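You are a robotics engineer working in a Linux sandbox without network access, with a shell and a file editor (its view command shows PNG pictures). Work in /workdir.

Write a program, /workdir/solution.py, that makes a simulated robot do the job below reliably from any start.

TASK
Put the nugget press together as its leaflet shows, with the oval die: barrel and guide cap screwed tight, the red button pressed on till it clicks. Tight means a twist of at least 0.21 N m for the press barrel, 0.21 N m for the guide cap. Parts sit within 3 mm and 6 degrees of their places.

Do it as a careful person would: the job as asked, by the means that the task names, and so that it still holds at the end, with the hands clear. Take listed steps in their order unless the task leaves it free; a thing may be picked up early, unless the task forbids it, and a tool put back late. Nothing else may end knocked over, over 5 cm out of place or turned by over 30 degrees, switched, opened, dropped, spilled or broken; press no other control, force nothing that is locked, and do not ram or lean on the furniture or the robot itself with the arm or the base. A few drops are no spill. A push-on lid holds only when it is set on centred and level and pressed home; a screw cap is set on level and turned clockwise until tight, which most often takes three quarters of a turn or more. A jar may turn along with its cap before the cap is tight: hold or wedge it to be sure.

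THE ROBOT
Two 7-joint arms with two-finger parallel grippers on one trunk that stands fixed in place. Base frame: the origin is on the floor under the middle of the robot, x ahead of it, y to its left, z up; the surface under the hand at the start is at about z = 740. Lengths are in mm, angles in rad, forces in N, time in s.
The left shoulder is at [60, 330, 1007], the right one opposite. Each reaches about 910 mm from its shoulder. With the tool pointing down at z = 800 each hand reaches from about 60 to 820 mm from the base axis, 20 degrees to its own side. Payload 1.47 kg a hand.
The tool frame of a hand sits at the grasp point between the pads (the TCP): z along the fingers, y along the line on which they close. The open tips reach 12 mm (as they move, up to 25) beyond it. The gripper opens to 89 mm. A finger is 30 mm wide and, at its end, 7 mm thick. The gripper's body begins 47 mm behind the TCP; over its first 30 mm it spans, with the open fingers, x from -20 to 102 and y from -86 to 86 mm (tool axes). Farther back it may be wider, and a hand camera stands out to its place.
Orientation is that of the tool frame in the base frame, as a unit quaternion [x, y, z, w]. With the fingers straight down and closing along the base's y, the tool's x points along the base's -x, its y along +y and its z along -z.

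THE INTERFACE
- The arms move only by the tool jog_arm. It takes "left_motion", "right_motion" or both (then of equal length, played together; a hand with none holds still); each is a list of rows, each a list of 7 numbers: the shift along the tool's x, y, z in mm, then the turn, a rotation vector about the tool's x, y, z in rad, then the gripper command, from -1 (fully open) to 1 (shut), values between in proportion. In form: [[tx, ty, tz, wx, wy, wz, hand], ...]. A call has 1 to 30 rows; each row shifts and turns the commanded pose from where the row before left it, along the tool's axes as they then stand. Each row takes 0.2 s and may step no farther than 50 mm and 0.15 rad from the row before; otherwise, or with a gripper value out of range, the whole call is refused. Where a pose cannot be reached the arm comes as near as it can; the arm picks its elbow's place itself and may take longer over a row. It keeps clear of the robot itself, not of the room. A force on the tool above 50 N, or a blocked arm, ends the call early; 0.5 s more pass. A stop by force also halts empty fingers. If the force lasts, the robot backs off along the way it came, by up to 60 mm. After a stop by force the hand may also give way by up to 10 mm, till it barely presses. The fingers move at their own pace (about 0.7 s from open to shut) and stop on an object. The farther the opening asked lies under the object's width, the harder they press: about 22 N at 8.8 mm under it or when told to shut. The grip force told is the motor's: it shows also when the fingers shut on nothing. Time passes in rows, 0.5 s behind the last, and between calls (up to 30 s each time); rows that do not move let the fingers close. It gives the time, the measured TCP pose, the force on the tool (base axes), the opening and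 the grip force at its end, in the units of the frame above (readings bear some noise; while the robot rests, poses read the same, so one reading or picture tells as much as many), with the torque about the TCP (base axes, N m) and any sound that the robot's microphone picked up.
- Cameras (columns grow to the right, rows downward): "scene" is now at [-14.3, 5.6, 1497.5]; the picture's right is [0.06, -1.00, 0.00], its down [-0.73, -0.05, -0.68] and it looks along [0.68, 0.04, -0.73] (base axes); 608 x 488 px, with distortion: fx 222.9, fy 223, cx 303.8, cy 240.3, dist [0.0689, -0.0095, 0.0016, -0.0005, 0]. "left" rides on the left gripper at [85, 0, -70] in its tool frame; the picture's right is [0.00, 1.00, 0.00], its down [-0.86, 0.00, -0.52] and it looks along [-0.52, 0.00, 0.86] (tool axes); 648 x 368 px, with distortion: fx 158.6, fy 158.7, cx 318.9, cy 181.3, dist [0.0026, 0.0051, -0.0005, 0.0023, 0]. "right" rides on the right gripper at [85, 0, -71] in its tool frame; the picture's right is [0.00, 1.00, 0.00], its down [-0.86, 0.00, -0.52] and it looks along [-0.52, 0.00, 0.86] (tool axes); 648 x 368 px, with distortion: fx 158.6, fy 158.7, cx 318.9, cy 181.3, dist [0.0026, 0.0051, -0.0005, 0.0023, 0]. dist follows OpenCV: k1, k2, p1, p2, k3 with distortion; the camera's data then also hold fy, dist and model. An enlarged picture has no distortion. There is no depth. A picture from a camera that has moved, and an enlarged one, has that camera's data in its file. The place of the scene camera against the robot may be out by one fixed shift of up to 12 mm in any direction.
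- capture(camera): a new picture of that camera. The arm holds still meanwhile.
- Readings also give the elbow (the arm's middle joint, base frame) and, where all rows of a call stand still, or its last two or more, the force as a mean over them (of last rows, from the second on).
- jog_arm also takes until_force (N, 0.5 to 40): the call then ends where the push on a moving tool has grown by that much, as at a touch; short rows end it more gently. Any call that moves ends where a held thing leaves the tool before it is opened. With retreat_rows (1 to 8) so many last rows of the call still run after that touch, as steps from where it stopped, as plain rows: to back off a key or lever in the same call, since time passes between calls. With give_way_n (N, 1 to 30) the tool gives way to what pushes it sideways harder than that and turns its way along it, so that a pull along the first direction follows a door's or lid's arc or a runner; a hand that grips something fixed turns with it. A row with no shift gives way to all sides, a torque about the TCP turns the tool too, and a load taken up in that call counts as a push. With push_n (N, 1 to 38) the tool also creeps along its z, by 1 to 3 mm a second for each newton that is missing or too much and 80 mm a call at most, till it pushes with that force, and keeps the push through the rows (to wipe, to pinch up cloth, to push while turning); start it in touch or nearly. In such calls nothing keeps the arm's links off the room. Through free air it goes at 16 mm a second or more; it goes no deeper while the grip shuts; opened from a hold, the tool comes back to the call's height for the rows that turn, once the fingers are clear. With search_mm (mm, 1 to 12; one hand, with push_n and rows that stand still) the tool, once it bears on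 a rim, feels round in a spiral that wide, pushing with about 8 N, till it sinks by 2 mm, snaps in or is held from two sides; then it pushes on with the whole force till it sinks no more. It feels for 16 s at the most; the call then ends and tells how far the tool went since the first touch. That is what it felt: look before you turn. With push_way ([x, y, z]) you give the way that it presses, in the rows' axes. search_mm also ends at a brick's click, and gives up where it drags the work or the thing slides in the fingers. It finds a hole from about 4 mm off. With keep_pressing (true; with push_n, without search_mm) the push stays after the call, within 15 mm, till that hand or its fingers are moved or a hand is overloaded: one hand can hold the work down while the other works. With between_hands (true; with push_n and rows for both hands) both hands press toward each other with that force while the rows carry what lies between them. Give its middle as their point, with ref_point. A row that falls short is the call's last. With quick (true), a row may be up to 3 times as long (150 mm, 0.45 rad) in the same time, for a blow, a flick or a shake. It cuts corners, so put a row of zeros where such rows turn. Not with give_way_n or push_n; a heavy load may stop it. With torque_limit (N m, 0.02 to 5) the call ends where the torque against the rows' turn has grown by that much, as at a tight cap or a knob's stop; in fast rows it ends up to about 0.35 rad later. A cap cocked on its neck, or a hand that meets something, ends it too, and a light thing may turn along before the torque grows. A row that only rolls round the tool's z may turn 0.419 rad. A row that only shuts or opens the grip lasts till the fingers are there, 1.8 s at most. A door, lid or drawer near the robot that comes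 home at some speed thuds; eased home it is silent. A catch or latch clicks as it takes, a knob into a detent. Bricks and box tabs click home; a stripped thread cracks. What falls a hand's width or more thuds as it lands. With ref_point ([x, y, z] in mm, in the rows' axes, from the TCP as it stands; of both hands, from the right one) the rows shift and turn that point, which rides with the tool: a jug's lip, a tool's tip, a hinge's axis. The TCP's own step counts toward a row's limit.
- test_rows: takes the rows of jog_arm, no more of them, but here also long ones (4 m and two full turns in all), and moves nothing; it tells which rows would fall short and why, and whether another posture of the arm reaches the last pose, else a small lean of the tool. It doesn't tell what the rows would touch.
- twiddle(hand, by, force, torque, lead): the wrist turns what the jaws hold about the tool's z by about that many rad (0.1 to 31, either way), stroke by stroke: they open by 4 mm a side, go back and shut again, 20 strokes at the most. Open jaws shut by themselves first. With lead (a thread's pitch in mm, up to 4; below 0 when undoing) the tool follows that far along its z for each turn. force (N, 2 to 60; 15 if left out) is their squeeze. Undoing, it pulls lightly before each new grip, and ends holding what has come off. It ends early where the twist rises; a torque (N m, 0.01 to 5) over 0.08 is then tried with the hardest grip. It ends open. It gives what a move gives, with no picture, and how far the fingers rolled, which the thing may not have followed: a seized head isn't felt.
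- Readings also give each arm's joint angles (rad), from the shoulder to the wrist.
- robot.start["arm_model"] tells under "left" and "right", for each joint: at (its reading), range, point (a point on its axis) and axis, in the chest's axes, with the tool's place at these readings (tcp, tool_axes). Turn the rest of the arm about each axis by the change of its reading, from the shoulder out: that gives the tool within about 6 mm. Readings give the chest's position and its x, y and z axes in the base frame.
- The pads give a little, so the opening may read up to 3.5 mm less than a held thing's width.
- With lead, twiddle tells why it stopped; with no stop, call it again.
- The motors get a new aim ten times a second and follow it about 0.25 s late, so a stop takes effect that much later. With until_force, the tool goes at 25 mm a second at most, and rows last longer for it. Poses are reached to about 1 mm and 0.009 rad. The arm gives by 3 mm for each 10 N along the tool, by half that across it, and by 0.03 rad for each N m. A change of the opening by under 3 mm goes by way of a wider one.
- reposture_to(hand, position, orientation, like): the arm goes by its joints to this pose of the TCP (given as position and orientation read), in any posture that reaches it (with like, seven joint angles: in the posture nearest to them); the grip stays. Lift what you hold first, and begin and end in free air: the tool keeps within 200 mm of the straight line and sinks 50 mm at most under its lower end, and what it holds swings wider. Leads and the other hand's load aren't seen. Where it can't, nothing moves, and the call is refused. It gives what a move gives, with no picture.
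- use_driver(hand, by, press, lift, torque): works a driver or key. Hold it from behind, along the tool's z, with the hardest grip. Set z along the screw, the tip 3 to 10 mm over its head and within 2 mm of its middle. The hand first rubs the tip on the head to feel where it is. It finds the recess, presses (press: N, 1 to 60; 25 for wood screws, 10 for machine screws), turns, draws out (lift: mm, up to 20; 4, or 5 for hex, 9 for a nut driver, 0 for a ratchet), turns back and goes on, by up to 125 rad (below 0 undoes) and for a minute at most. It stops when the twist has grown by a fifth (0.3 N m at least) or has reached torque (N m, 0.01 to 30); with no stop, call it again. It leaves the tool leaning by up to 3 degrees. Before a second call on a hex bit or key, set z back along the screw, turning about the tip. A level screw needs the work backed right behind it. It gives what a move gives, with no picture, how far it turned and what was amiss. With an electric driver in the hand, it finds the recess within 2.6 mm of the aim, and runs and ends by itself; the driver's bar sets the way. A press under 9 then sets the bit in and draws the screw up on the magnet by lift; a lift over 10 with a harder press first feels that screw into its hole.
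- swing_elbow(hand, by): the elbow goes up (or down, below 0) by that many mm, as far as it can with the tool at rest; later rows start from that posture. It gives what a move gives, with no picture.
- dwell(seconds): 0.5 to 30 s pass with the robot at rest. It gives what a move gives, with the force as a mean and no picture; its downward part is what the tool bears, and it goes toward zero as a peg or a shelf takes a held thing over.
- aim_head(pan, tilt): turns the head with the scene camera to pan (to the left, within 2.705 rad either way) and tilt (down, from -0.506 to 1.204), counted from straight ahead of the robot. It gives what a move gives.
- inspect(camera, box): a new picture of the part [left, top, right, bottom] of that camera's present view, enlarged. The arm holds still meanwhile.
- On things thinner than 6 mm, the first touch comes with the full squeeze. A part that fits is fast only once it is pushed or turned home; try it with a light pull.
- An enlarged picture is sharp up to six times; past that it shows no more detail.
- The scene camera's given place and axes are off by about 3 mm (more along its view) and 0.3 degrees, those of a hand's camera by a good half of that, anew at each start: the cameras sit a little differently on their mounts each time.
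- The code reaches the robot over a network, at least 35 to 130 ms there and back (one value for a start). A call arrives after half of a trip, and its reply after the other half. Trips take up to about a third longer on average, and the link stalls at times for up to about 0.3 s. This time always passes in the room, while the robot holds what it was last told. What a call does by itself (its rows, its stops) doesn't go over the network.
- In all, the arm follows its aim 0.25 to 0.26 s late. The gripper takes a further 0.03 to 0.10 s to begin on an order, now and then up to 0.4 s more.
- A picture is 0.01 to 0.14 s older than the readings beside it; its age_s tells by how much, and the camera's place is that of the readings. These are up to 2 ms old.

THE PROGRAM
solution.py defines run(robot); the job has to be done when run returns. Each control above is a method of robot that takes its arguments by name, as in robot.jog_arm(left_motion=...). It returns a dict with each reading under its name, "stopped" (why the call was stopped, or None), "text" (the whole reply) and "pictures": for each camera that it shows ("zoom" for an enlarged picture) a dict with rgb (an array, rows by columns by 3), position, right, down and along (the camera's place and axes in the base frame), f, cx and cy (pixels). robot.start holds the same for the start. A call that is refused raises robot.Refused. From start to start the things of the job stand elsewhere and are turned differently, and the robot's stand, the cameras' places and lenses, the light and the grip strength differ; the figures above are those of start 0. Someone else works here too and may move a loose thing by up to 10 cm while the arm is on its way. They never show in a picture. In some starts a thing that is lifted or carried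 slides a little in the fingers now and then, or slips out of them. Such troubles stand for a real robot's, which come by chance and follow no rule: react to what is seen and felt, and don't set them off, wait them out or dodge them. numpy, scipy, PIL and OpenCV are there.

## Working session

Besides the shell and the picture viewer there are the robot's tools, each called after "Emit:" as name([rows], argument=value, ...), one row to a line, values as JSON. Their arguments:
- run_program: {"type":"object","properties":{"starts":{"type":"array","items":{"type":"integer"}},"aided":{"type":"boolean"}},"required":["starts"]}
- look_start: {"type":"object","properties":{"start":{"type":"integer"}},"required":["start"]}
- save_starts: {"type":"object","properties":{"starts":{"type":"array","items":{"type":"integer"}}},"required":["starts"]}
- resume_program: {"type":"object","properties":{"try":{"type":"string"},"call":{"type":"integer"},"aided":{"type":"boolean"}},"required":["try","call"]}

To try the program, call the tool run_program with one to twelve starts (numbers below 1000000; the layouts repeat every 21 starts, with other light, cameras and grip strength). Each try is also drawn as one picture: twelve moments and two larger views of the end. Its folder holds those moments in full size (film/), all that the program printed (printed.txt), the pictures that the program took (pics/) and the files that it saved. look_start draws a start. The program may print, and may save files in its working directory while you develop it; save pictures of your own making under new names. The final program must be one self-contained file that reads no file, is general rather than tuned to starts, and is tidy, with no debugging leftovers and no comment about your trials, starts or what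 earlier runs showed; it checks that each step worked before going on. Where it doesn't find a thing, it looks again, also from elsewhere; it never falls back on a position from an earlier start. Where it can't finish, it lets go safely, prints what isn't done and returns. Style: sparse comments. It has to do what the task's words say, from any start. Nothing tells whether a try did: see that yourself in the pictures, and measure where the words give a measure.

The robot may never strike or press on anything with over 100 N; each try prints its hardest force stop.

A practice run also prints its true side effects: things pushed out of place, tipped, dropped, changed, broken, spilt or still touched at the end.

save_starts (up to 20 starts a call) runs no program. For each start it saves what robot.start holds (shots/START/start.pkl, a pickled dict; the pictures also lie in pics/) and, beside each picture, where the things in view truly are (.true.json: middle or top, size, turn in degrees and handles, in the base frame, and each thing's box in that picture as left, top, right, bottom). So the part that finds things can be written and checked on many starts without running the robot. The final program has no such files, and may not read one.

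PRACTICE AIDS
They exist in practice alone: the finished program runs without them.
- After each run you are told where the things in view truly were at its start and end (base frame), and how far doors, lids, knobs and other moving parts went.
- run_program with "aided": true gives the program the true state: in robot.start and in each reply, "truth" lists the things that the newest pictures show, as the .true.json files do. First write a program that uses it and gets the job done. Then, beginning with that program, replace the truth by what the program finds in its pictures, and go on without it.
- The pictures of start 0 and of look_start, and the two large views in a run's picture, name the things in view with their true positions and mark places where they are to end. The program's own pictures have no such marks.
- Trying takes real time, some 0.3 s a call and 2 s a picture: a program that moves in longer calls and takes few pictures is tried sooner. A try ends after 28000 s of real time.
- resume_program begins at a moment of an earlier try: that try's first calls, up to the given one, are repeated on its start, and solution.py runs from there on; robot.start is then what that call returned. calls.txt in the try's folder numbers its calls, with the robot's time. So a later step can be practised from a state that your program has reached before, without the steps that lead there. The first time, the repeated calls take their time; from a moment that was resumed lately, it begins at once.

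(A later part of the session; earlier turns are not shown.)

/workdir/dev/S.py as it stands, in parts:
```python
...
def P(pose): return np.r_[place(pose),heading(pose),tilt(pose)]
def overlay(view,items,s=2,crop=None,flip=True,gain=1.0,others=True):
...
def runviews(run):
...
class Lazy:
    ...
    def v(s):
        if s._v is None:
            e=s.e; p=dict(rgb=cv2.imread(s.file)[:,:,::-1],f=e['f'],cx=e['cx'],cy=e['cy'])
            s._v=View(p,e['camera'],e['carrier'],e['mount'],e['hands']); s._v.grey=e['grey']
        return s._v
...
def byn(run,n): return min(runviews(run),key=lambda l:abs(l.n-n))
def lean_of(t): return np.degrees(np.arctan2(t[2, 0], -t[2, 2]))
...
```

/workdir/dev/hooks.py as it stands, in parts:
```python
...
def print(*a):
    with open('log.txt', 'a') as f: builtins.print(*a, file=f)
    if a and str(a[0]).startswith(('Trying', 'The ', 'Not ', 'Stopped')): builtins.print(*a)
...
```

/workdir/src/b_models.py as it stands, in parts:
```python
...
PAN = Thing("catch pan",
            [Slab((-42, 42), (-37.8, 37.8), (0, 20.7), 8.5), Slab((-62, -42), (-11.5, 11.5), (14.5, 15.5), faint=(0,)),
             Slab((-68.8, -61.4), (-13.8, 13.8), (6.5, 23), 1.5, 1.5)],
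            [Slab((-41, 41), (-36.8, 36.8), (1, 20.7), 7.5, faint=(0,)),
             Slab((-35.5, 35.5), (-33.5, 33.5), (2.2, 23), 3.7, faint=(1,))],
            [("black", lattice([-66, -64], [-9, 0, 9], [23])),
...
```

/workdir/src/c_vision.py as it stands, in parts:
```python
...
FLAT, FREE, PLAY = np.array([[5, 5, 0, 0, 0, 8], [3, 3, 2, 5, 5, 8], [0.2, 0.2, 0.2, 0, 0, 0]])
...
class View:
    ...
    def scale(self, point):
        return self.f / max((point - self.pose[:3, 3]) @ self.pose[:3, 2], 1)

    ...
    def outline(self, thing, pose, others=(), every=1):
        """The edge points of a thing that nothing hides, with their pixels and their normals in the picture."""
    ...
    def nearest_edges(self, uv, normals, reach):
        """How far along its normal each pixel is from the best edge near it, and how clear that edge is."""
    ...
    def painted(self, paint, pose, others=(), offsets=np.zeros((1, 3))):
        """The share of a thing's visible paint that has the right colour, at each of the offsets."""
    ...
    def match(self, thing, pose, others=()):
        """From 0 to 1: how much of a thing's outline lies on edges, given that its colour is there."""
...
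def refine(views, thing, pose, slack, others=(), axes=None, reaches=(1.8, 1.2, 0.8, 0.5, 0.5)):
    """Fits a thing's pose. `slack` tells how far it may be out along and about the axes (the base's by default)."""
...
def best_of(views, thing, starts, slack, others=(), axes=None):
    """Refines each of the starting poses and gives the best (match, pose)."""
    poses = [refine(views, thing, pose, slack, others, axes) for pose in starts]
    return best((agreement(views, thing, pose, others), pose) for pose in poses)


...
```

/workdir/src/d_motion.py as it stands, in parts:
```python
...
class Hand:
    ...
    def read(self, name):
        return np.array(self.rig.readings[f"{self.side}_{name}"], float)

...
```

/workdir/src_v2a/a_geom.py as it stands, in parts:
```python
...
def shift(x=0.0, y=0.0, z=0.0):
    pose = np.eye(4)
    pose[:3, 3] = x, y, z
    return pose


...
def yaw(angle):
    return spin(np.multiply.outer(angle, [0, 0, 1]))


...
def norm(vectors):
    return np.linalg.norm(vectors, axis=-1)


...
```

```bash
cd /workdir && dev/lg 026_start17 170 | grep -v "no way\|lowered\|^survey\|calib" | sed -n 1,60p; grep "^survey" runs/026_start17/log.txt | head -12
```

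```text
   drops [('piston', 0.9), ('sleeve', 0.92), ('handle', 0.9)]
stand 0.74 [733.7  34.4 740.    0.5   0. ] [140. 135. 120.]
leaflet 0.17 [80.6  7.1  1.  -1.  60. ] cpu 11
catch pan [46] cpu 66 113.0
  removals 2848 15 [2.6, 2.6, 2.6, 2.6, 2.6] cpu 95
  plan barrel right 55.5 az/lean [(50, 30), (30, 30)] [622.7 -69.5 740.  -20.    0. ] cpu 95
  track barrel 0.69 [572.5  18.2 740.    0.1   0. ]
      true press barrel [572.0, 18.0, 773.0] -156.0 0 [740.0, 806.0]
  track barrel 0.56 [572.4  18.5 740.    0.    0. ]
      true press barrel [572.0, 18.0, 773.0] -156.0 0 [740.0, 806.0]
  set down [622.5 -68.8 739.8 -19.9   0.1] [ 0.2 -0.8 -2.5]
  examine barrel 0.67 [622.8 -69.2 739.9 -19.8   0.4] [87] cpu 108
      true press barrel [623.0, -69.0, 773.0] -176.0 0 [740.0, 806.0]
catch pan [87] cpu 108 206.2
   FAULT catch pan
  options 0 [] cpu 112
  removals 112 15 [1.7, 2.1, 2.1, 2.1, 2.3] cpu 118
  plan catch pan right 75 az/lean [(-1, 10), (0, 10)] [ 725.9 -139.7  740.     0.     0. ] cpu 118
  track catch pan 0.4 [ 711.8 -132.8  740.    -0.6    0. ]
      true catch pan [697.0, -133.0, 751.0] -91.0 0 [740.0, 763.0]
  track catch pan 0.26 [ 711.2 -132.9  740.    -0.8    0. ]
      true catch pan [697.0, -133.0, 751.0] -91.0 0 [740.0, 763.0]
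TROUBLE [108] [('right', array([ 710.3, -133. ,  765.6,   -0.6,  169.6]), 87.2)]
Trying again: the catch pan is not where it was.
catch pan [108] cpu 121 250.4
  standing 0.56 [ 708.2 -135.3  740.    -0.7    0. ] cpu 131
  suspects [(0.56, [708.0, -135.0, 740.0, -1.0, 0.0]), (0.06, [675.0, 30.0, 754.0, 5.0, 0.0]), (0.06, [675.0, 30.0, 754.0, 5.0, 0.0]), (0.05, [675.0, 30.0, 754.0, -5.0, 0
      true catch pan [697.0, -133.0, 751.0] -91.0 0 [740.0, 763.0]
  examine catch pan 0.6 [ 710.1 -133.2  740.1   -0.7    0.3] [123] cpu 141
      true catch pan [697.0, -133.0, 751.0] -91.0 0 [740.0, 763.0]
  options 0 [] cpu 141
  removals 110 15 [1.7, 2.1, 2.1, 2.1, 2.3] cpu 146
  plan catch pan right 75 az/lean [(-1, 10), (0, 10)] [ 725.9 -139.7  740.     0.     0. ] cpu 147
  track catch pan 0.32 [ 710.2 -133.   740.1   -0.7    0.3]
      true catch pan [697.0, -133.0, 751.0] -91.0 0 [740.0, 763.0]
TROUBLE [132] [('right', array([ 709.8, -133. ,  804.6,   -0.7,  170.1]), 87.2)]
Trying again: the catch pan is not where it was.
catch pan [132] cpu 148 308.7
  standing 0.57 [ 708.2 -135.3  740.    -0.7    0. ] cpu 158
  suspects [(0.57, [708.0, -135.0, 740.0, -1.0, 0.0]), (0.06, [675.0, 30.0, 754.0, 5.0, 0.0]), (0.06, [675.0, 30.0, 754.0, 5.0, 0.0]), (0.05, [675.0, 30.0, 754.0, -5.0, 0
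      true catch pan [697.0, -133.0, 751.0] -91.0 0 [740.0, 763.0]
  examine catch pan 0.56 [ 710.  -133.1  739.7   -0.8    0.9] [147] cpu 165
      true catch pan [697.0, -133.0, 751.0] -91.0 0 [740.0, 763.0]
  options 0 [] cpu 165
  removals 105 15 [1.8, 2.1, 2.1, 2.1, 2.4] cpu 169
  plan catch pan right 75 az/lean [(-1, 9), (0, 10)] [ 725.9 -139.7  740.     0.     0. ] cpu 170
  track catch pan 0.32 [ 718.5 -133.2  739.7   -0.4    0.9]
      true catch pan [697.0, -133.0, 751.0] -91.0 0 [740.0, 763.0]
TROUBLE [156] [('right', array([ 719.2, -133.1,  806.5,   -1.2,  170.7]), 87.2)]
Trying again: the catch pan is not where it was.
catch pan [156] cpu 171 364.2
  standing 0.57 [ 708.2 -135.3  740.    -0.6    0. ] cpu 180
  suspects [(0.57, [708.0, -135.0, 740.0, -1.0, 0.0]), (0.06, [675.0, 30.0, 754.0, 5.0, 0.0]), (0.05, [675.0, 30.0, 754.0, 5.0, 0.0]), (0.05, [675.0, 30.0, 754.0, -5.0, 0
      true catch pan [697.0, -133.0, 751.0] -91.0 0 [740.0, 763.0]
  examine catch pan 0.61 [ 710.  -133.2  740.6   -0.8    0.3] [171] cpu 188
      true catch pan [697.0, -133.0, 751.0] -91.0 0 [740.0, 763.0]
  options 0 [] cpu 188
  removals 117 15 [1.7, 1.8, 2.0, 2.1, 2.1] cpu 192
  plan catch pan right 75 az/lean [(-1, 10), (0, 10)] [ 725.9 -139.7  740.     0.     0. ] cpu 192
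  track catch pan 0.33 [ 718.8 -133.1  740.6   -0.9    0.3]
survey oval die 0.91 [607.2 142.6 754.5 -72.5   0. ] cpu 16
survey noodle die 0.85 [607.2 142.6 754.5  -0.    0. ] cpu 17
survey die board 0.51 [606.8 185.7 740.  -90.1   0. ] cpu 24
survey barrel 0.75 [580.6  22.1 740.    0.    0. ] cpu 28
survey piston 0.74 [729.6 173.8 740.   -0.    0. ] cpu 30
survey guide cap 0.76 [ 558.4 -101.6  740.    -0.     0. ] cpu 35
survey catch pan 0.55 [ 719.  -131.3  740.    -0.5    0. ] cpu 43
survey sleeve 0.73 [535.9 138.7 740.   -0.    0. ] cpu 44
survey handle 0.77 [ 664.7 -224.8  740.    -1.2    0. ] cpu 49
survey button 0.86 [ 571.5 -205.8  740.     0.     0. ] cpu 51
survey barrel 0.68 [577.2 -37.8 740.   -0.    0. ] cpu 453
```

View /workdir/runs/026_start17/film/01.png

```text
The path /workdir/runs/026_start17/film/01.png does not exist. Please provide a valid path.
```

```bash
cd /workdir && ls runs/026_start17 runs/026_start17/film | head -40; cat dev/S.py; cat dev/ttrack.py; cat tr.py; python tr.py | sed -n 1,200p | grep -A0 "^17"
```

```text
runs/026_start17:
calls.txt
film
film.png
log.pkl
log.txt
pics
printed.txt
solution.py

runs/026_start17/film:
00_0s.png
01_62s.png
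02_91s.png
03_156s.png
04_231s.png
05_295s.png
06_418s.png
07_516s.png
08_716s.png
09_998s.png
10_1116s.png
11_1244s.png
# loads src/*.py into one namespace for offline tests
import glob,sys,json,time
sys.path.insert(0,'/workdir/dev')
for _f in sorted(glob.glob('/workdir/src/*.py')):
    exec(compile(open(_f).read(),_f,'exec'),globals())
from util import L,load,grid
np.set_printoptions(precision=2,suppress=True,linewidth=170)
def P(pose): return np.r_[place(pose),heading(pose),tilt(pose)]
def overlay(view,items,s=2,crop=None,flip=True,gain=1.0,others=True):
    im=cv2.resize(np.clip(view.rgb[:,:,::-1]*gain,0,255).astype(np.uint8),None,fx=s,fy=s,interpolation=cv2.INTER_CUBIC)
    allu=[]
    for k,(thing,pose) in enumerate(items):
        pts,uv,n=view.outline(thing,pose,[it for j,it in enumerate(items) if j!=k] if others else ())
        if not len(pts): continue
        sc=view.scale(pts.mean(0))
        miss,clear=view.nearest_edges(uv,n,max(1.5,.5*sc))
        for q,m,c in zip((uv+.5)*s-.5,miss,clear):
            col=(0,255,0) if c>.4 and abs(m)<max(.8,.3*sc) else (255,0,255)
            cv2.circle(im,(int(round(q[0]*8)),int(round(q[1]*8))),7,col,-1,cv2.LINE_AA,3)
        allu.append(uv*s)
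    if crop and allu:
        u=np.vstack(allu); c=(u.min(0)+u.max(0))/2
        x0=int(np.clip(c[0]-crop[0]/2,0,max(0,im.shape[1]-crop[0])));y0=int(np.clip(c[1]-crop[1]/2,0,max(0,im.shape[0]-crop[1])))
        im=im[y0:y0+crop[1],x0:x0+crop[0]]
    return np.ascontiguousarray(im[::-1,::-1]) if flip and view.camera!='scene' else np.ascontiguousarray(im)
CAMT=np.eye(4); CAMT[:3,3]=85,0,-70; CAMT[:3,:3]=Rotation.from_matrix(np.c_[[0,1,0],[-.856,0,-.517],[-.517,0,.856]]).as_matrix()
def tcp(r,h):
    T=shift(*r[h+'_position']); T[:3,:3]=Rotation.from_quat(r[h+'_orientation']).as_matrix(); return T
GREY=np.array((135,132,122),np.float32)
def V(run,n,cam,err=np.eye(4),grey=GREY,opening=89):
    # old pictures without readings: start 0 only, stated pose minus its world offset
    p=L(run,n); C=camera_pose(p)
    if cam=='scene':
        v=View(p,cam,C,err); v.grey=grey; return v
    T=shift(*{'left':(-.3,-1.25,.3),'right':(1.05,.1,.05)}[cam])@C@inv(CAMT)
    v=View(p,cam,T@CAMT,err,[(T,opening)]); v.grey=grey; return v
def logviews(st,run=14):
    import pickle; out=[]
    for h,r,p in pickle.load(open(f'/workdir/runs/{run:03d}_start{st}/log.pkl','rb')):
        if r[h+'_position'][0]<562 and abs(abs(r[h+'_position'][1])-50)<3: continue
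        out.append(View(p,h+str(st),tcp(r,h)@CAMT,np.eye(4),[(tcp(r,h),89)])); out[-1].grey=GREY
    return out
THINGS={t.name:t for t in list(globals().values()) if isinstance(t,Thing)}
def show(pose): return P(pose)
def cpu(): return 'cpu %.0f' % time.process_time()
def runviews(run):
    import pickle,os
    d=f'/workdir/runs/{run}'
    log=pickle.load(open(d+'/log.pkl','rb'))
    files=sorted(glob.glob(d+'/pics/*_zoom.png'),key=lambda f:int(os.path.basename(f).split('_')[0]))
    out=[]
    for e,f in zip(log,files[-len(log):] if len(files)>=len(log) else files):
        out.append(Lazy(e,f))
    return out
class Lazy:
    def __init__(s,e,f): s.e,s.file,s.n,s.camera=e,f,e['n'],e['camera']; s._v=None
    @property
    def v(s):
        if s._v is None:
            e=s.e; p=dict(rgb=cv2.imread(s.file)[:,:,::-1],f=e['f'],cx=e['cx'],cy=e['cy'])
            s._v=View(p,e['camera'],e['carrier'],e['mount'],e['hands']); s._v.grey=e['grey']
        return s._v
    @property
    def things(s): return [(THINGS[n],p) for n,p in list(s.e['poses'].items())+s.e['load']]
def byn(run,n): return min(runviews(run),key=lambda l:abs(l.n-n))
def lean_of(t): return np.degrees(np.arctan2(t[2, 0], -t[2, 2]))
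def true(*a): pass
CALLS=[0]
# replay all track calls: error against truth
exec(open('/workdir/dev/S.py').read())
import collections,os
D=collections.defaultdict(list)
for run in sorted(r for r in os.listdir('/workdir/runs') if r[:3] in sys.argv[1:]):
    for l in runviews(run):
        if l.camera=='scene' or l.e['load'] or not l.e['truth']: continue
        for thing,pose in l.things:
            if norm(carry(pose,thing.middle)-l.e['point'])<0.01 and thing is not STAND:
                b=Bench(None); b.poses={t:p for t,p in l.things if t is not LEAFLET}; t0=time.time(); m,p=b.near(l.v,thing,10 if l.v.pose[2,3]>pose[2,3]+thing.high[2]+125 else 6)
                tr=[t for t in l.e['truth'] if thing.name.split()[-1]==t['name'].split()[-1] and thing.name.split()[0] in t['name']]
                if tr and p is not None: D[thing.name].append((m,norm((carry(p,thing.middle)-tr[0]['centre'])[:2]),time.time()-t0,run,l.n))
        l._v=None
for k,v in D.items():
    print(k,len(v),'match',np.percentile([x[0] for x in v],[0,10,50]),'err',np.percentile([x[1] for x in v],[50,90]),'t %.2f'%np.mean([x[2] for x in v]),[(round(float(x[0]),2),round(float(x[1]),1),x[3],x[4]) for x in sorted(v,key=lambda x:-x[1])[:3]])
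import json,glob,pickle
N=['nugget press stand','catch pan','oval die','press barrel','press piston','guide cap','portion sleeve','press handle','handle button']
oth={}
for s in range(20):
    T={}
    for f in glob.glob(f'shots/{s}/pics/*.true.json'):
        for t in json.load(open(f))['things']: T[t['name']]=t
    d=pickle.load(open(f'shots/{s}/start.pkl','rb'))
    o=''
    for n in N:
        t=T.get(n); o+=('%4d,%4d'%tuple(t['centre'][:2])+(',%4d'%t['yaw'] if n in('catch pan','oval die','press handle') else '') if t else '    ?    ')+' |'
    print('%2d'%s,o,[int(v) for v in d['left_position']],[int(v) for v in d['right_position']],d['left_orientation']!=[0,1,0,0] and d['left_orientation'],d['right_orientation']!=[0,1,0,0] and d['right_orientation'])
    for n,t in T.items():
        if n not in N and 'die' not in n and 'nugget press stand' in T: oth[n]=(t['centre'][0],t['centre'][1]-T[N[0]]['centre'][1],t['size'],t['yaw'],t['foot_top_z'])
for k,v in oth.items(): print(k,v)
17  713,  30 | 697,-133, -91 | 598, 137, -70 | 572,  18 | 719, 168 | 551,-104 | 528, 134 | 656,-227, 179 | 564,-208 | [432, 164, 1041] [465, -275, 1018] False False
```

```bash
cd /workdir && cat > /tmp/t1.py <<'E'
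exec(open('/workdir/dev/S.py').read())
R=runviews('026_start17')
ims=[]
for n in (103,108,132,156):
    l=min(R,key=lambda l:abs(l.n-n)); print(l.n,l.camera,P(l.e['carrier']))
    pose=shift(710,-133.1,740)@yaw(-.8)
    im=overlay(l.v,[(PAN,pose)],s=1); ims.append(cv2.resize(im,(648,368)))
    print(l.v.match(PAN,pose), best_of([l.v],PAN,[pose],FLAT)[0])
cv2.imwrite('/tmp/a.png',np.vstack([np.hstack(ims[:2]),np.hstack(ims[2:])]))
for t in R[1].e['truth']: print(t['name'],t['centre'])
E
python /tmp/t1.py
```

```text
101 right [ 706.1  -134.9   803.6    -0.58  170.13]
0.3026240085888674 0.387988244929646
108 right [ 710.3  -133.    765.6    -0.59  169.56]
0.3462089085015045 0.3601228844411821
132 right [ 709.8  -133.    804.6    -0.71  170.13]
0.29758474739299956 0.3112923198847781
156 right [ 719.2  -133.1   806.5    -1.23  170.67]
0.1987041704913274 0.28749043007831787
catch pan [697.0, -133.0, 751.0]
oval die [598.0, 137.0, 758.0]
press piston [719.0, 168.0, 801.0]
portion sleeve [528.0, 134.0, 747.0]
press handle [656.0, -227.0, 747.0]
press barrel [572.0, 18.0, 773.0]
guide cap [551.0, -104.0, 753.0]
handle button [564.0, -208.0, 748.0]
gold divider [568.0, -537.0, 768.0]
gold divider [568.0, -507.0, 768.0]
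charcoal cartridge [588.0, 630.0, 761.0]
divider holder [568.0, -522.0, 749.0]
oil filter pot [723.0, 525.0, 790.0]
enamel pot cover [598.0, 440.0, 761.0]
filter bowl [723.0, 697.0, 772.0]
roll rack [730.0, -660.0, 749.0]
```

View /tmp/a.png

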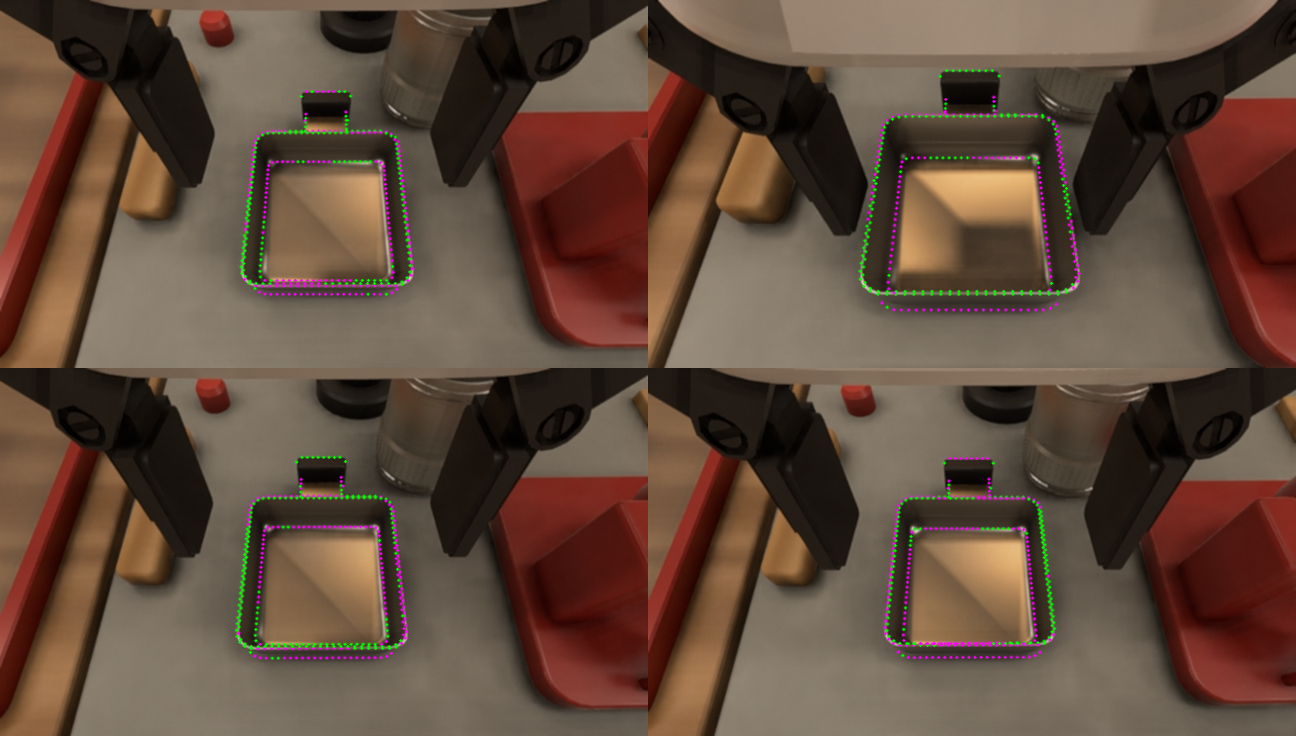

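```bash
cd /workdir && cat > /tmp/t1.py <<'E'
exec(open('/workdir/dev/S.py').read())
import os
R=runviews('026_start17')
for n in (103,108,132,156):
    l=min(R,key=lambda l:abs(l.n-n))
    pose=shift(710,-133.1,740)@yaw(-.8)
    print(l.n,[l.v.painted([p],pose)[0].round(2) for p in PAN.paint])
# all views of the pan with truth
import collections
out=[]
for run in sorted(r for r in os.listdir('/workdir/runs') if r[:3] in ('020','024','026')):
    for l in runviews(run):
        if l.camera=='scene' or not l.e['truth']: continue
        tr=[t for t in l.e['truth'] if t['name']=='catch pan']
        if tr and tr[0]['tilt']<3 and norm(l.e['point']-tr[0]['centre'])<8:
            t=tr[0]; pose=shift(*t['centre'])@yaw(t['yaw']+90)@shift(*-PAN.middle)
            oth=[x for x in l.things if x[0] is not PAN]
            pose=refine([l.v],PAN,pose,[1,1,1,.3,.3,1],oth)
            out.append((run,l.n,*[round(float(l.v.painted([p],pose,oth)[0]),2) for p in PAN.paint],round(l.v.match(PAN,pose,oth),2),round(lean_of(l.e['carrier'])),int(t['centre'][2])))
        l._v=None
for o in out: print(o)
E
python /tmp/t1.py | awk '{printf "%s  ", $0; if (NR%2==0) print ""}' | head -60
```

```text
101 [np.float64(1.0), np.float64(0.46)]  108 [np.float64(1.0), np.float64(0.47)]  
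132 [np.float64(1.0), np.float64(0.41)]  156 [np.float64(1.0), np.float64(0.36)]  
('020_start1', 46, 1.0, 1.0, 0.65, 30, 751)  ('020_start1', 51, 1.0, 1.0, 0.62, 30, 751)  
('020_start1', 62, 1.0, 1.0, 0.74, 30, 771)  ('020_start1', 75, 1.0, 0.81, 0.62, 45, 765)  
('020_start1', 78, 1.0, 0.8, 0.51, 45, 765)  ('020_start10', 46, 1.0, 1.0, 0.68, 30, 751)  
('020_start10', 52, 1.0, 1.0, 0.73, 30, 751)  ('020_start10', 62, 1.0, 1.0, 0.8, 30, 772)  
('020_start10', 72, 1.0, 0.97, 0.54, 45, 765)  ('020_start10', 75, 1.0, 0.92, 0.47, 45, 765)  
('020_start10', 557, 0.98, 1.0, 0.49, 45, 765)  ('020_start10', 560, 1.0, 1.0, 0.49, 45, 765)  
('020_start11', 84, 1.0, 1.0, 0.73, 30, 751)  ('020_start11', 88, 1.0, 1.0, 0.72, 30, 751)  
('020_start11', 98, 1.0, 1.0, 0.74, 30, 772)  ('020_start11', 109, 1.0, 1.0, 0.5, 45, 765)  
('020_start11', 112, 0.99, 0.82, 0.5, 45, 765)  ('020_start11', 533, 1.0, 1.0, 0.6, 45, 765)  
('020_start11', 536, 1.0, 1.0, 0.57, 45, 765)  ('020_start4', 80, 1.0, 1.0, 0.77, 30, 751)  
('020_start4', 87, 1.0, 1.0, 0.72, 30, 751)  ('020_start4', 99, 1.0, 1.0, 0.85, 30, 772)  
('020_start4', 111, 1.0, 1.0, 0.57, 45, 765)  ('020_start4', 114, 1.0, 0.8, 0.55, 45, 765)  
('020_start4', 661, 1.0, 1.0, 0.65, 45, 765)  ('020_start4', 664, 1.0, 1.0, 0.68, 45, 765)  
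('020_start4', 696, 1.0, 1.0, 0.5, 45, 765)  ('020_start4', 699, 1.0, 1.0, 0.45, 45, 765)  
('020_start5', 46, 1.0, 1.0, 0.72, 30, 751)  ('020_start5', 53, 1.0, 1.0, 0.66, 30, 751)  
('020_start5', 64, 1.0, 1.0, 0.81, 30, 771)  ('020_start5', 77, 1.0, 0.82, 0.45, 45, 765)  
('020_start5', 80, 1.0, 1.0, 0.61, 45, 765)  ('020_start5', 510, 1.0, 1.0, 0.63, 45, 765)  
('020_start5', 513, 1.0, 1.0, 0.52, 45, 765)  ('020_start8', 84, 1.0, 1.0, 0.79, 30, 751)  
('020_start8', 91, 1.0, 1.0, 0.82, 30, 751)  ('020_start8', 98, 1.0, 1.0, 0.81, 30, 772)  
('020_start8', 109, 1.0, 0.89, 0.53, 45, 765)  ('020_start8', 112, 1.0, 0.8, 0.58, 45, 765)  
('020_start8', 662, 1.0, 1.0, 0.7, 45, 765)  ('020_start8', 665, 1.0, 1.0, 0.68, 45, 765)  
('024_start12', 57, 1.0, 1.0, 0.67, 30, 751)  ('024_start12', 64, 1.0, 1.0, 0.62, 30, 751)  
('024_start12', 119, 1.0, 1.0, 0.59, 30, 771)  ('024_start12', 131, 1.0, 0.82, 0.41, 45, 765)  
('024_start12', 135, 1.0, 1.0, 0.58, 45, 765)  ('024_start12', 694, 1.0, 1.0, 0.51, 45, 765)  
('024_start12', 698, 1.0, 1.0, 0.53, 45, 765)  ('024_start13', 57, 1.0, 1.0, 0.53, 30, 751)  
('024_start13', 64, 1.0, 1.0, 0.45, 30, 751)  ('024_start13', 79, 1.0, 1.0, 0.57, 30, 771)  
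('024_start13', 91, 1.0, 0.79, 0.66, 45, 765)  ('024_start13', 95, 1.0, 0.89, 0.53, 45, 765)  
('024_start13', 676, 1.0, 1.0, 0.45, 45, 765)  ('024_start13', 680, 1.0, 1.0, 0.43, 45, 765)  
('024_start14', 98, 1.0, 0.66, 0.65, 0, 751)  ('024_start14', 105, 1.0, 0.64, 0.55, 0, 751)  
('024_start14', 125, 1.0, 1.0, 0.84, 33, 751)  ('024_start14', 129, 0.89, 1.0, 0.66, 45, 751)  
('024_start14', 143, 1.0, 1.0, 0.85, 21, 751)  ('024_start14', 149, 1.0, 1.0, 0.79, 22, 751)  
('024_start14', 161, 1.0, 1.0, 0.71, 22, 771)  ('024_start14', 175, 1.0, 0.78, 0.72, 45, 765)  
('024_start14', 179, 1.0, 0.87, 0.53, 45, 765)  ('024_start14', 800, 1.0, 1.0, 0.59, 45, 765)  
('024_start14', 804, 1.0, 1.0, 0.48, 45, 765)  ('024_start15', 94, 1.0, 1.0, 0.69, 30, 751)  
('024_start15', 99, 1.0, 1.0, 0.49, 30, 751)  ('024_start15', 109, 1.0, 1.0, 0.51, 30, 772)  
('024_start15', 123, 1.0, 0.86, 0.38, 45, 765)  ('024_start15', 127, 1.0, 0.88, 0.51, 45, 765)  
('024_start15', 785, 1.0, 1.0, 0.44, 45, 765)  ('024_start15', 789, 1.0, 1.0, 0.29, 45, 765)  
('026_start16', 102, 1.0, 1.0, 0.79, 30, 751)  ('026_start16', 106, 1.0, 1.0, 0.73, 30, 751)  
('026_start16', 114, 1.0, 1.0, 0.79, 30, 770)  ('026_start16', 128, 1.0, 0.69, 0.68, 45, 765)  
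('026_start16', 132, 1.0, 0.82, 0.48, 45, 765)  ('026_start17', 101, 1.0, 0.49, 0.39, 10, 751)  
('026_start17', 108, 1.0, 0.47, 0.35, 10, 751)  ('026_start17', 119, 1.0, 1.0, 0.57, 45, 751)  
('026_start17', 123, 1.0, 1.0, 0.72, 33, 751)  ('026_start17', 132, 1.0, 0.44, 0.39, 10, 751)  
('026_start17', 143, 1.0, 1.0, 0.55, 45, 751)  ('026_start17', 147, 1.0, 1.0, 0.71, 33, 751)  
('026_start17', 156, 1.0, 0.39, 0.28, 9, 751)  ('026_start17', 167, 1.0, 1.0, 0.53, 44, 751)  
('026_start17', 171, 1.0, 1.0, 0.72, 34, 751)  ('026_start17', 180, 1.0, 0.39, 0.27, 10, 751)  
('026_start17', 191, 1.0, 1.0, 0.48, 46, 751)  ('026_start17', 195, 1.0, 1.0, 0.68, 33, 751)  
('026_start17', 204, 1.0, 0.41, 0.35, 10, 751)  ('026_start17', 220, 1.0, 1.0, 0.56, 45, 751)  
('026_start17', 224, 1.0, 1.0, 0.72, 33, 751)  ('026_start17', 233, 1.0, 0.46, 0.37, 10, 751)  
('026_start17', 239, 1.0, 0.47, 0.42, 10, 751)  ('026_start17', 250, 1.0, 1.0, 0.57, 45, 751)  
('026_start17', 254, 1.0, 1.0, 0.66, 33, 751)  ('026_start17', 263, 1.0, 0.36, 0.28, 10, 751)  
('026_start17', 280, 1.0, 1.0, 0.55, 45, 751)  ('026_start17', 284, 1.0, 1.0, 0.72, 33, 751)  
('026_start17', 293, 1.0, 0.35, 0.23, 10, 751)  ('026_start17', 304, 1.0, 1.0, 0.56, 45, 751)  
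('026_start17', 308, 1.0, 1.0, 0.72, 33, 751)  ('026_start17', 317, 1.0, 0.41, 0.36, 10, 751)  
('026_start17', 328, 1.0, 1.0, 0.54, 45, 751)  ('026_start17', 332, 1.0, 1.0, 0.72, 33, 751)  
('026_start17', 341, 1.0, 0.48, 0.43, 9, 751)  ('026_start17', 347, 1.0, 0.49, 0.4, 9, 751)  
('026_start17', 363, 1.0, 1.0, 0.66, 34, 751)  ('026_start17', 367, 1.0, 1.0, 0.54, 45, 751)  
('026_start17', 381, 1.0, 0.54, 0.48, -10, 751)  ('026_start17', 385, 1.0, 0.66, 0.43, -10, 751)  
('026_start17', 397, 1.0, 1.0, 0.53, 45, 751)  ('026_start17', 401, 1.0, 1.0, 0.65, 33, 751)  
```

```bash
cd /workdir && cat dev/dims.py | head -50; cat > /tmp/t1.py <<'E'
exec(open('/workdir/dev/S.py').read())
ims=[]
for run,n in (('024_start15',789),('024_start15',123),('024_start13',64),('024_start14',125),('024_start12',131),('026_start17',123)):
    l=byn(run,n)
    t=[t for t in l.e['truth'] if t['name']=='catch pan'][0]; pose=shift(*t['centre'])@yaw(t['yaw']+90)@shift(*-PAN.middle)
    oth=[x for x in l.things if x[0] is not PAN]
    pose=refine([l.v],PAN,pose,[1,1,1,.3,.3,1],oth)
    im=cv2.resize(np.clip(l.v.rgb[:,:,::-1]*1.2,0,255).astype(np.uint8),None,fx=2,fy=2,interpolation=cv2.INTER_CUBIC)
    pts,uv,nn=l.v.outline(PAN,pose,oth); sc=l.v.scale(pts.mean(0)); miss,clear=l.v.nearest_edges(uv,nn,max(1.5,.5*sc))
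    for q,m,c in zip((uv+.5)*2-.5,miss,clear):
        cv2.circle(im,(int(round(q[0]*8)),int(round(q[1]*8))),9,(0,255,0) if c>.4 and abs(m)<max(.8,.3*sc) else (255,0,255),-1,cv2.LINE_AA,3)
    c=((uv.min(0)+uv.max(0))).astype(int); x0=int(np.clip(c[0]-260,0,im.shape[1]-520)); y0=int(np.clip(c[1]-260,0,im.shape[0]-520))
    ims.append(im[y0:y0+520,x0:x0+520][::-1,::-1])
cv2.imwrite('/tmp/a.png',np.vstack([np.hstack(ims[:3]),np.hstack(ims[3:])]))
E
python /tmp/t1.py
```

```text
from S import *
from scipy.spatial import cKDTree
def groups(thing,spacing):
    # label each edge row with a curve id
    lab=[];names=[]
    for si,sh in enumerate((*thing.solids,*thing.holes)):
        e=sh.edges(spacing)
        for row in e:
            if isinstance(sh,Slab):
                n=np.array([row[4],-row[3]]); k=('x+' if n[0]>.97 else 'x-' if n[0]<-.97 else 'y' if abs(n[1])>.97 else 'c')
                key=(si,k,float(round(row[2],2)))
            elif isinstance(sh,Bore):
                key=(si,'a' if abs(row[4])>.7 else 'b',float(round(row[2],2)))
            elif row[5]==1: key=(si,'wall',float(round(row[6],2)))
            else: key=(si,'r%.1f'%(np.hypot(*row[:2])+.01),float(round(row[2],2)))
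            if key not in names: names.append(key)
            lab.append(names.index(key))
    e=np.vstack([sh.edges(spacing) for sh in (*thing.solids,*thing.holes)]); lab=np.array(lab)
    return np.r_[lab,lab[e[:,6]>0]],names
def dims(views,thing,pose,errors,spacing,reach=1.5,camslack=1,others=(),slack=(5,5,1e-3,1e-3,1e-3,5),its=4,ds=1.5):
    lab,names=groups(thing,spacing); assert len(lab)==len(thing.edges)
    cams=sorted({v.camera for v in views}); n0=6+6*len(cams)
    sl=np.r_[slack,np.tile(np.array([2.5,2.5,2.5,.25,.25,.25])*camslack,len(cams)),np.tile([ds,ds],len(names))]
    E0=thing.edges.copy(); out=np.c_[E0[:,4],-E0[:,3],0*E0[:,0]]; wall=E0[:,5]==1
    D=np.zeros((len(names),2))
    for it in range(its):
        r=reach*(1,.8,.6,.5,.5,.5)[it]
        E=E0.copy(); E[:,:3]+=out*D[lab,0:1]; E[~wall,2]+=D[lab,1][~wall]; E[wall,6]+=np.sign(E0[wall,6])*D[lab,0][wall]
        N=np.diag(1/sl**2); st=np.zeros(len(sl)); st[n0:]=D.ravel()
        if camslack>=1:
            for i,c in enumerate(cams): st[6+6*i:12+6*i]=np.r_[place(errors[c]),turn_between(np.eye(4),errors[c])]
        b=-N@st; cnt=np.zeros((len(names),3))
        for v in views:
            def pts(E):
                p,t=carry(pose,E[:,:3]),E[:,3:6]@pose[:3,:3].T; a=np.cross(t,p-place(v.pose)); aw=norm(a)[:,None]+1e-6; sn=np.clip(E[:,6:]/aw,-1,1); a=(a*np.sqrt(1-sn**2)+np.cross(t,a)*sn)/aw; return p+a*E[:,6:],t,a
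            p0,t,a=pts(E0); vis,_,_=v.outline(thing,pose,others)
            if not len(vis): continue
            idx=cKDTree(p0).query(vis)[1]; p=pts(E)[0][idx]
            uv=v.project(p); run=unit(v.project(p+.1*t[idx])-uv); nr=np.c_[-run[:,1],run[:,0]]
            sc=v.scale(p.mean(0)); rr=max(r*sc,1.5); miss,clear=v.nearest_edges(uv,nr,rr)
            ways=np.stack([np.sum((v.project(p+.1*ax)-uv)*nr,1) for ax in np.eye(3)],1)/.1/sc
            w=clear/(1+(2.5*miss/rr)**2)**2/(.25**2+(1/sc)**2); miss=miss/sc
            J=np.zeros((len(p),len(sl))); J[:,:6]=sensitivity(p,ways,pose); c=6+6*cams.index(v.camera); J[:,c:c+6]=-sensitivity(p,ways,v.pose)
            o=np.where(wall[idx,None],a[idx]*np.sign(E0[idx,6:]),out[idx]@pose[:3,:3].T)
            J[np.arange(len(p)),n0+2*lab[idx]]=np.sum(ways*o,1); J[np.arange(len(p)),n0+2*lab[idx]+1]=(ways@pose[:3,2])*~wall[idx]
            N+=(J.T*w)@J; b+=(J.T*w)@miss
            np.add.at(cnt,lab[idx],np.c_[np.ones(len(p)),clear,clear*(np.abs(miss)<max(.25,.6/sc))])
        s=np.linalg.solve(N,b); pose=nudged(pose,s[:6]); D+=s[n0:].reshape(-1,2)
        for i,c in enumerate(cams): errors[c]=nudged(errors[c],s[6+6*i:12+6*i])
        for v in views: v.pose=v.carrier@errors[v.camera]
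```

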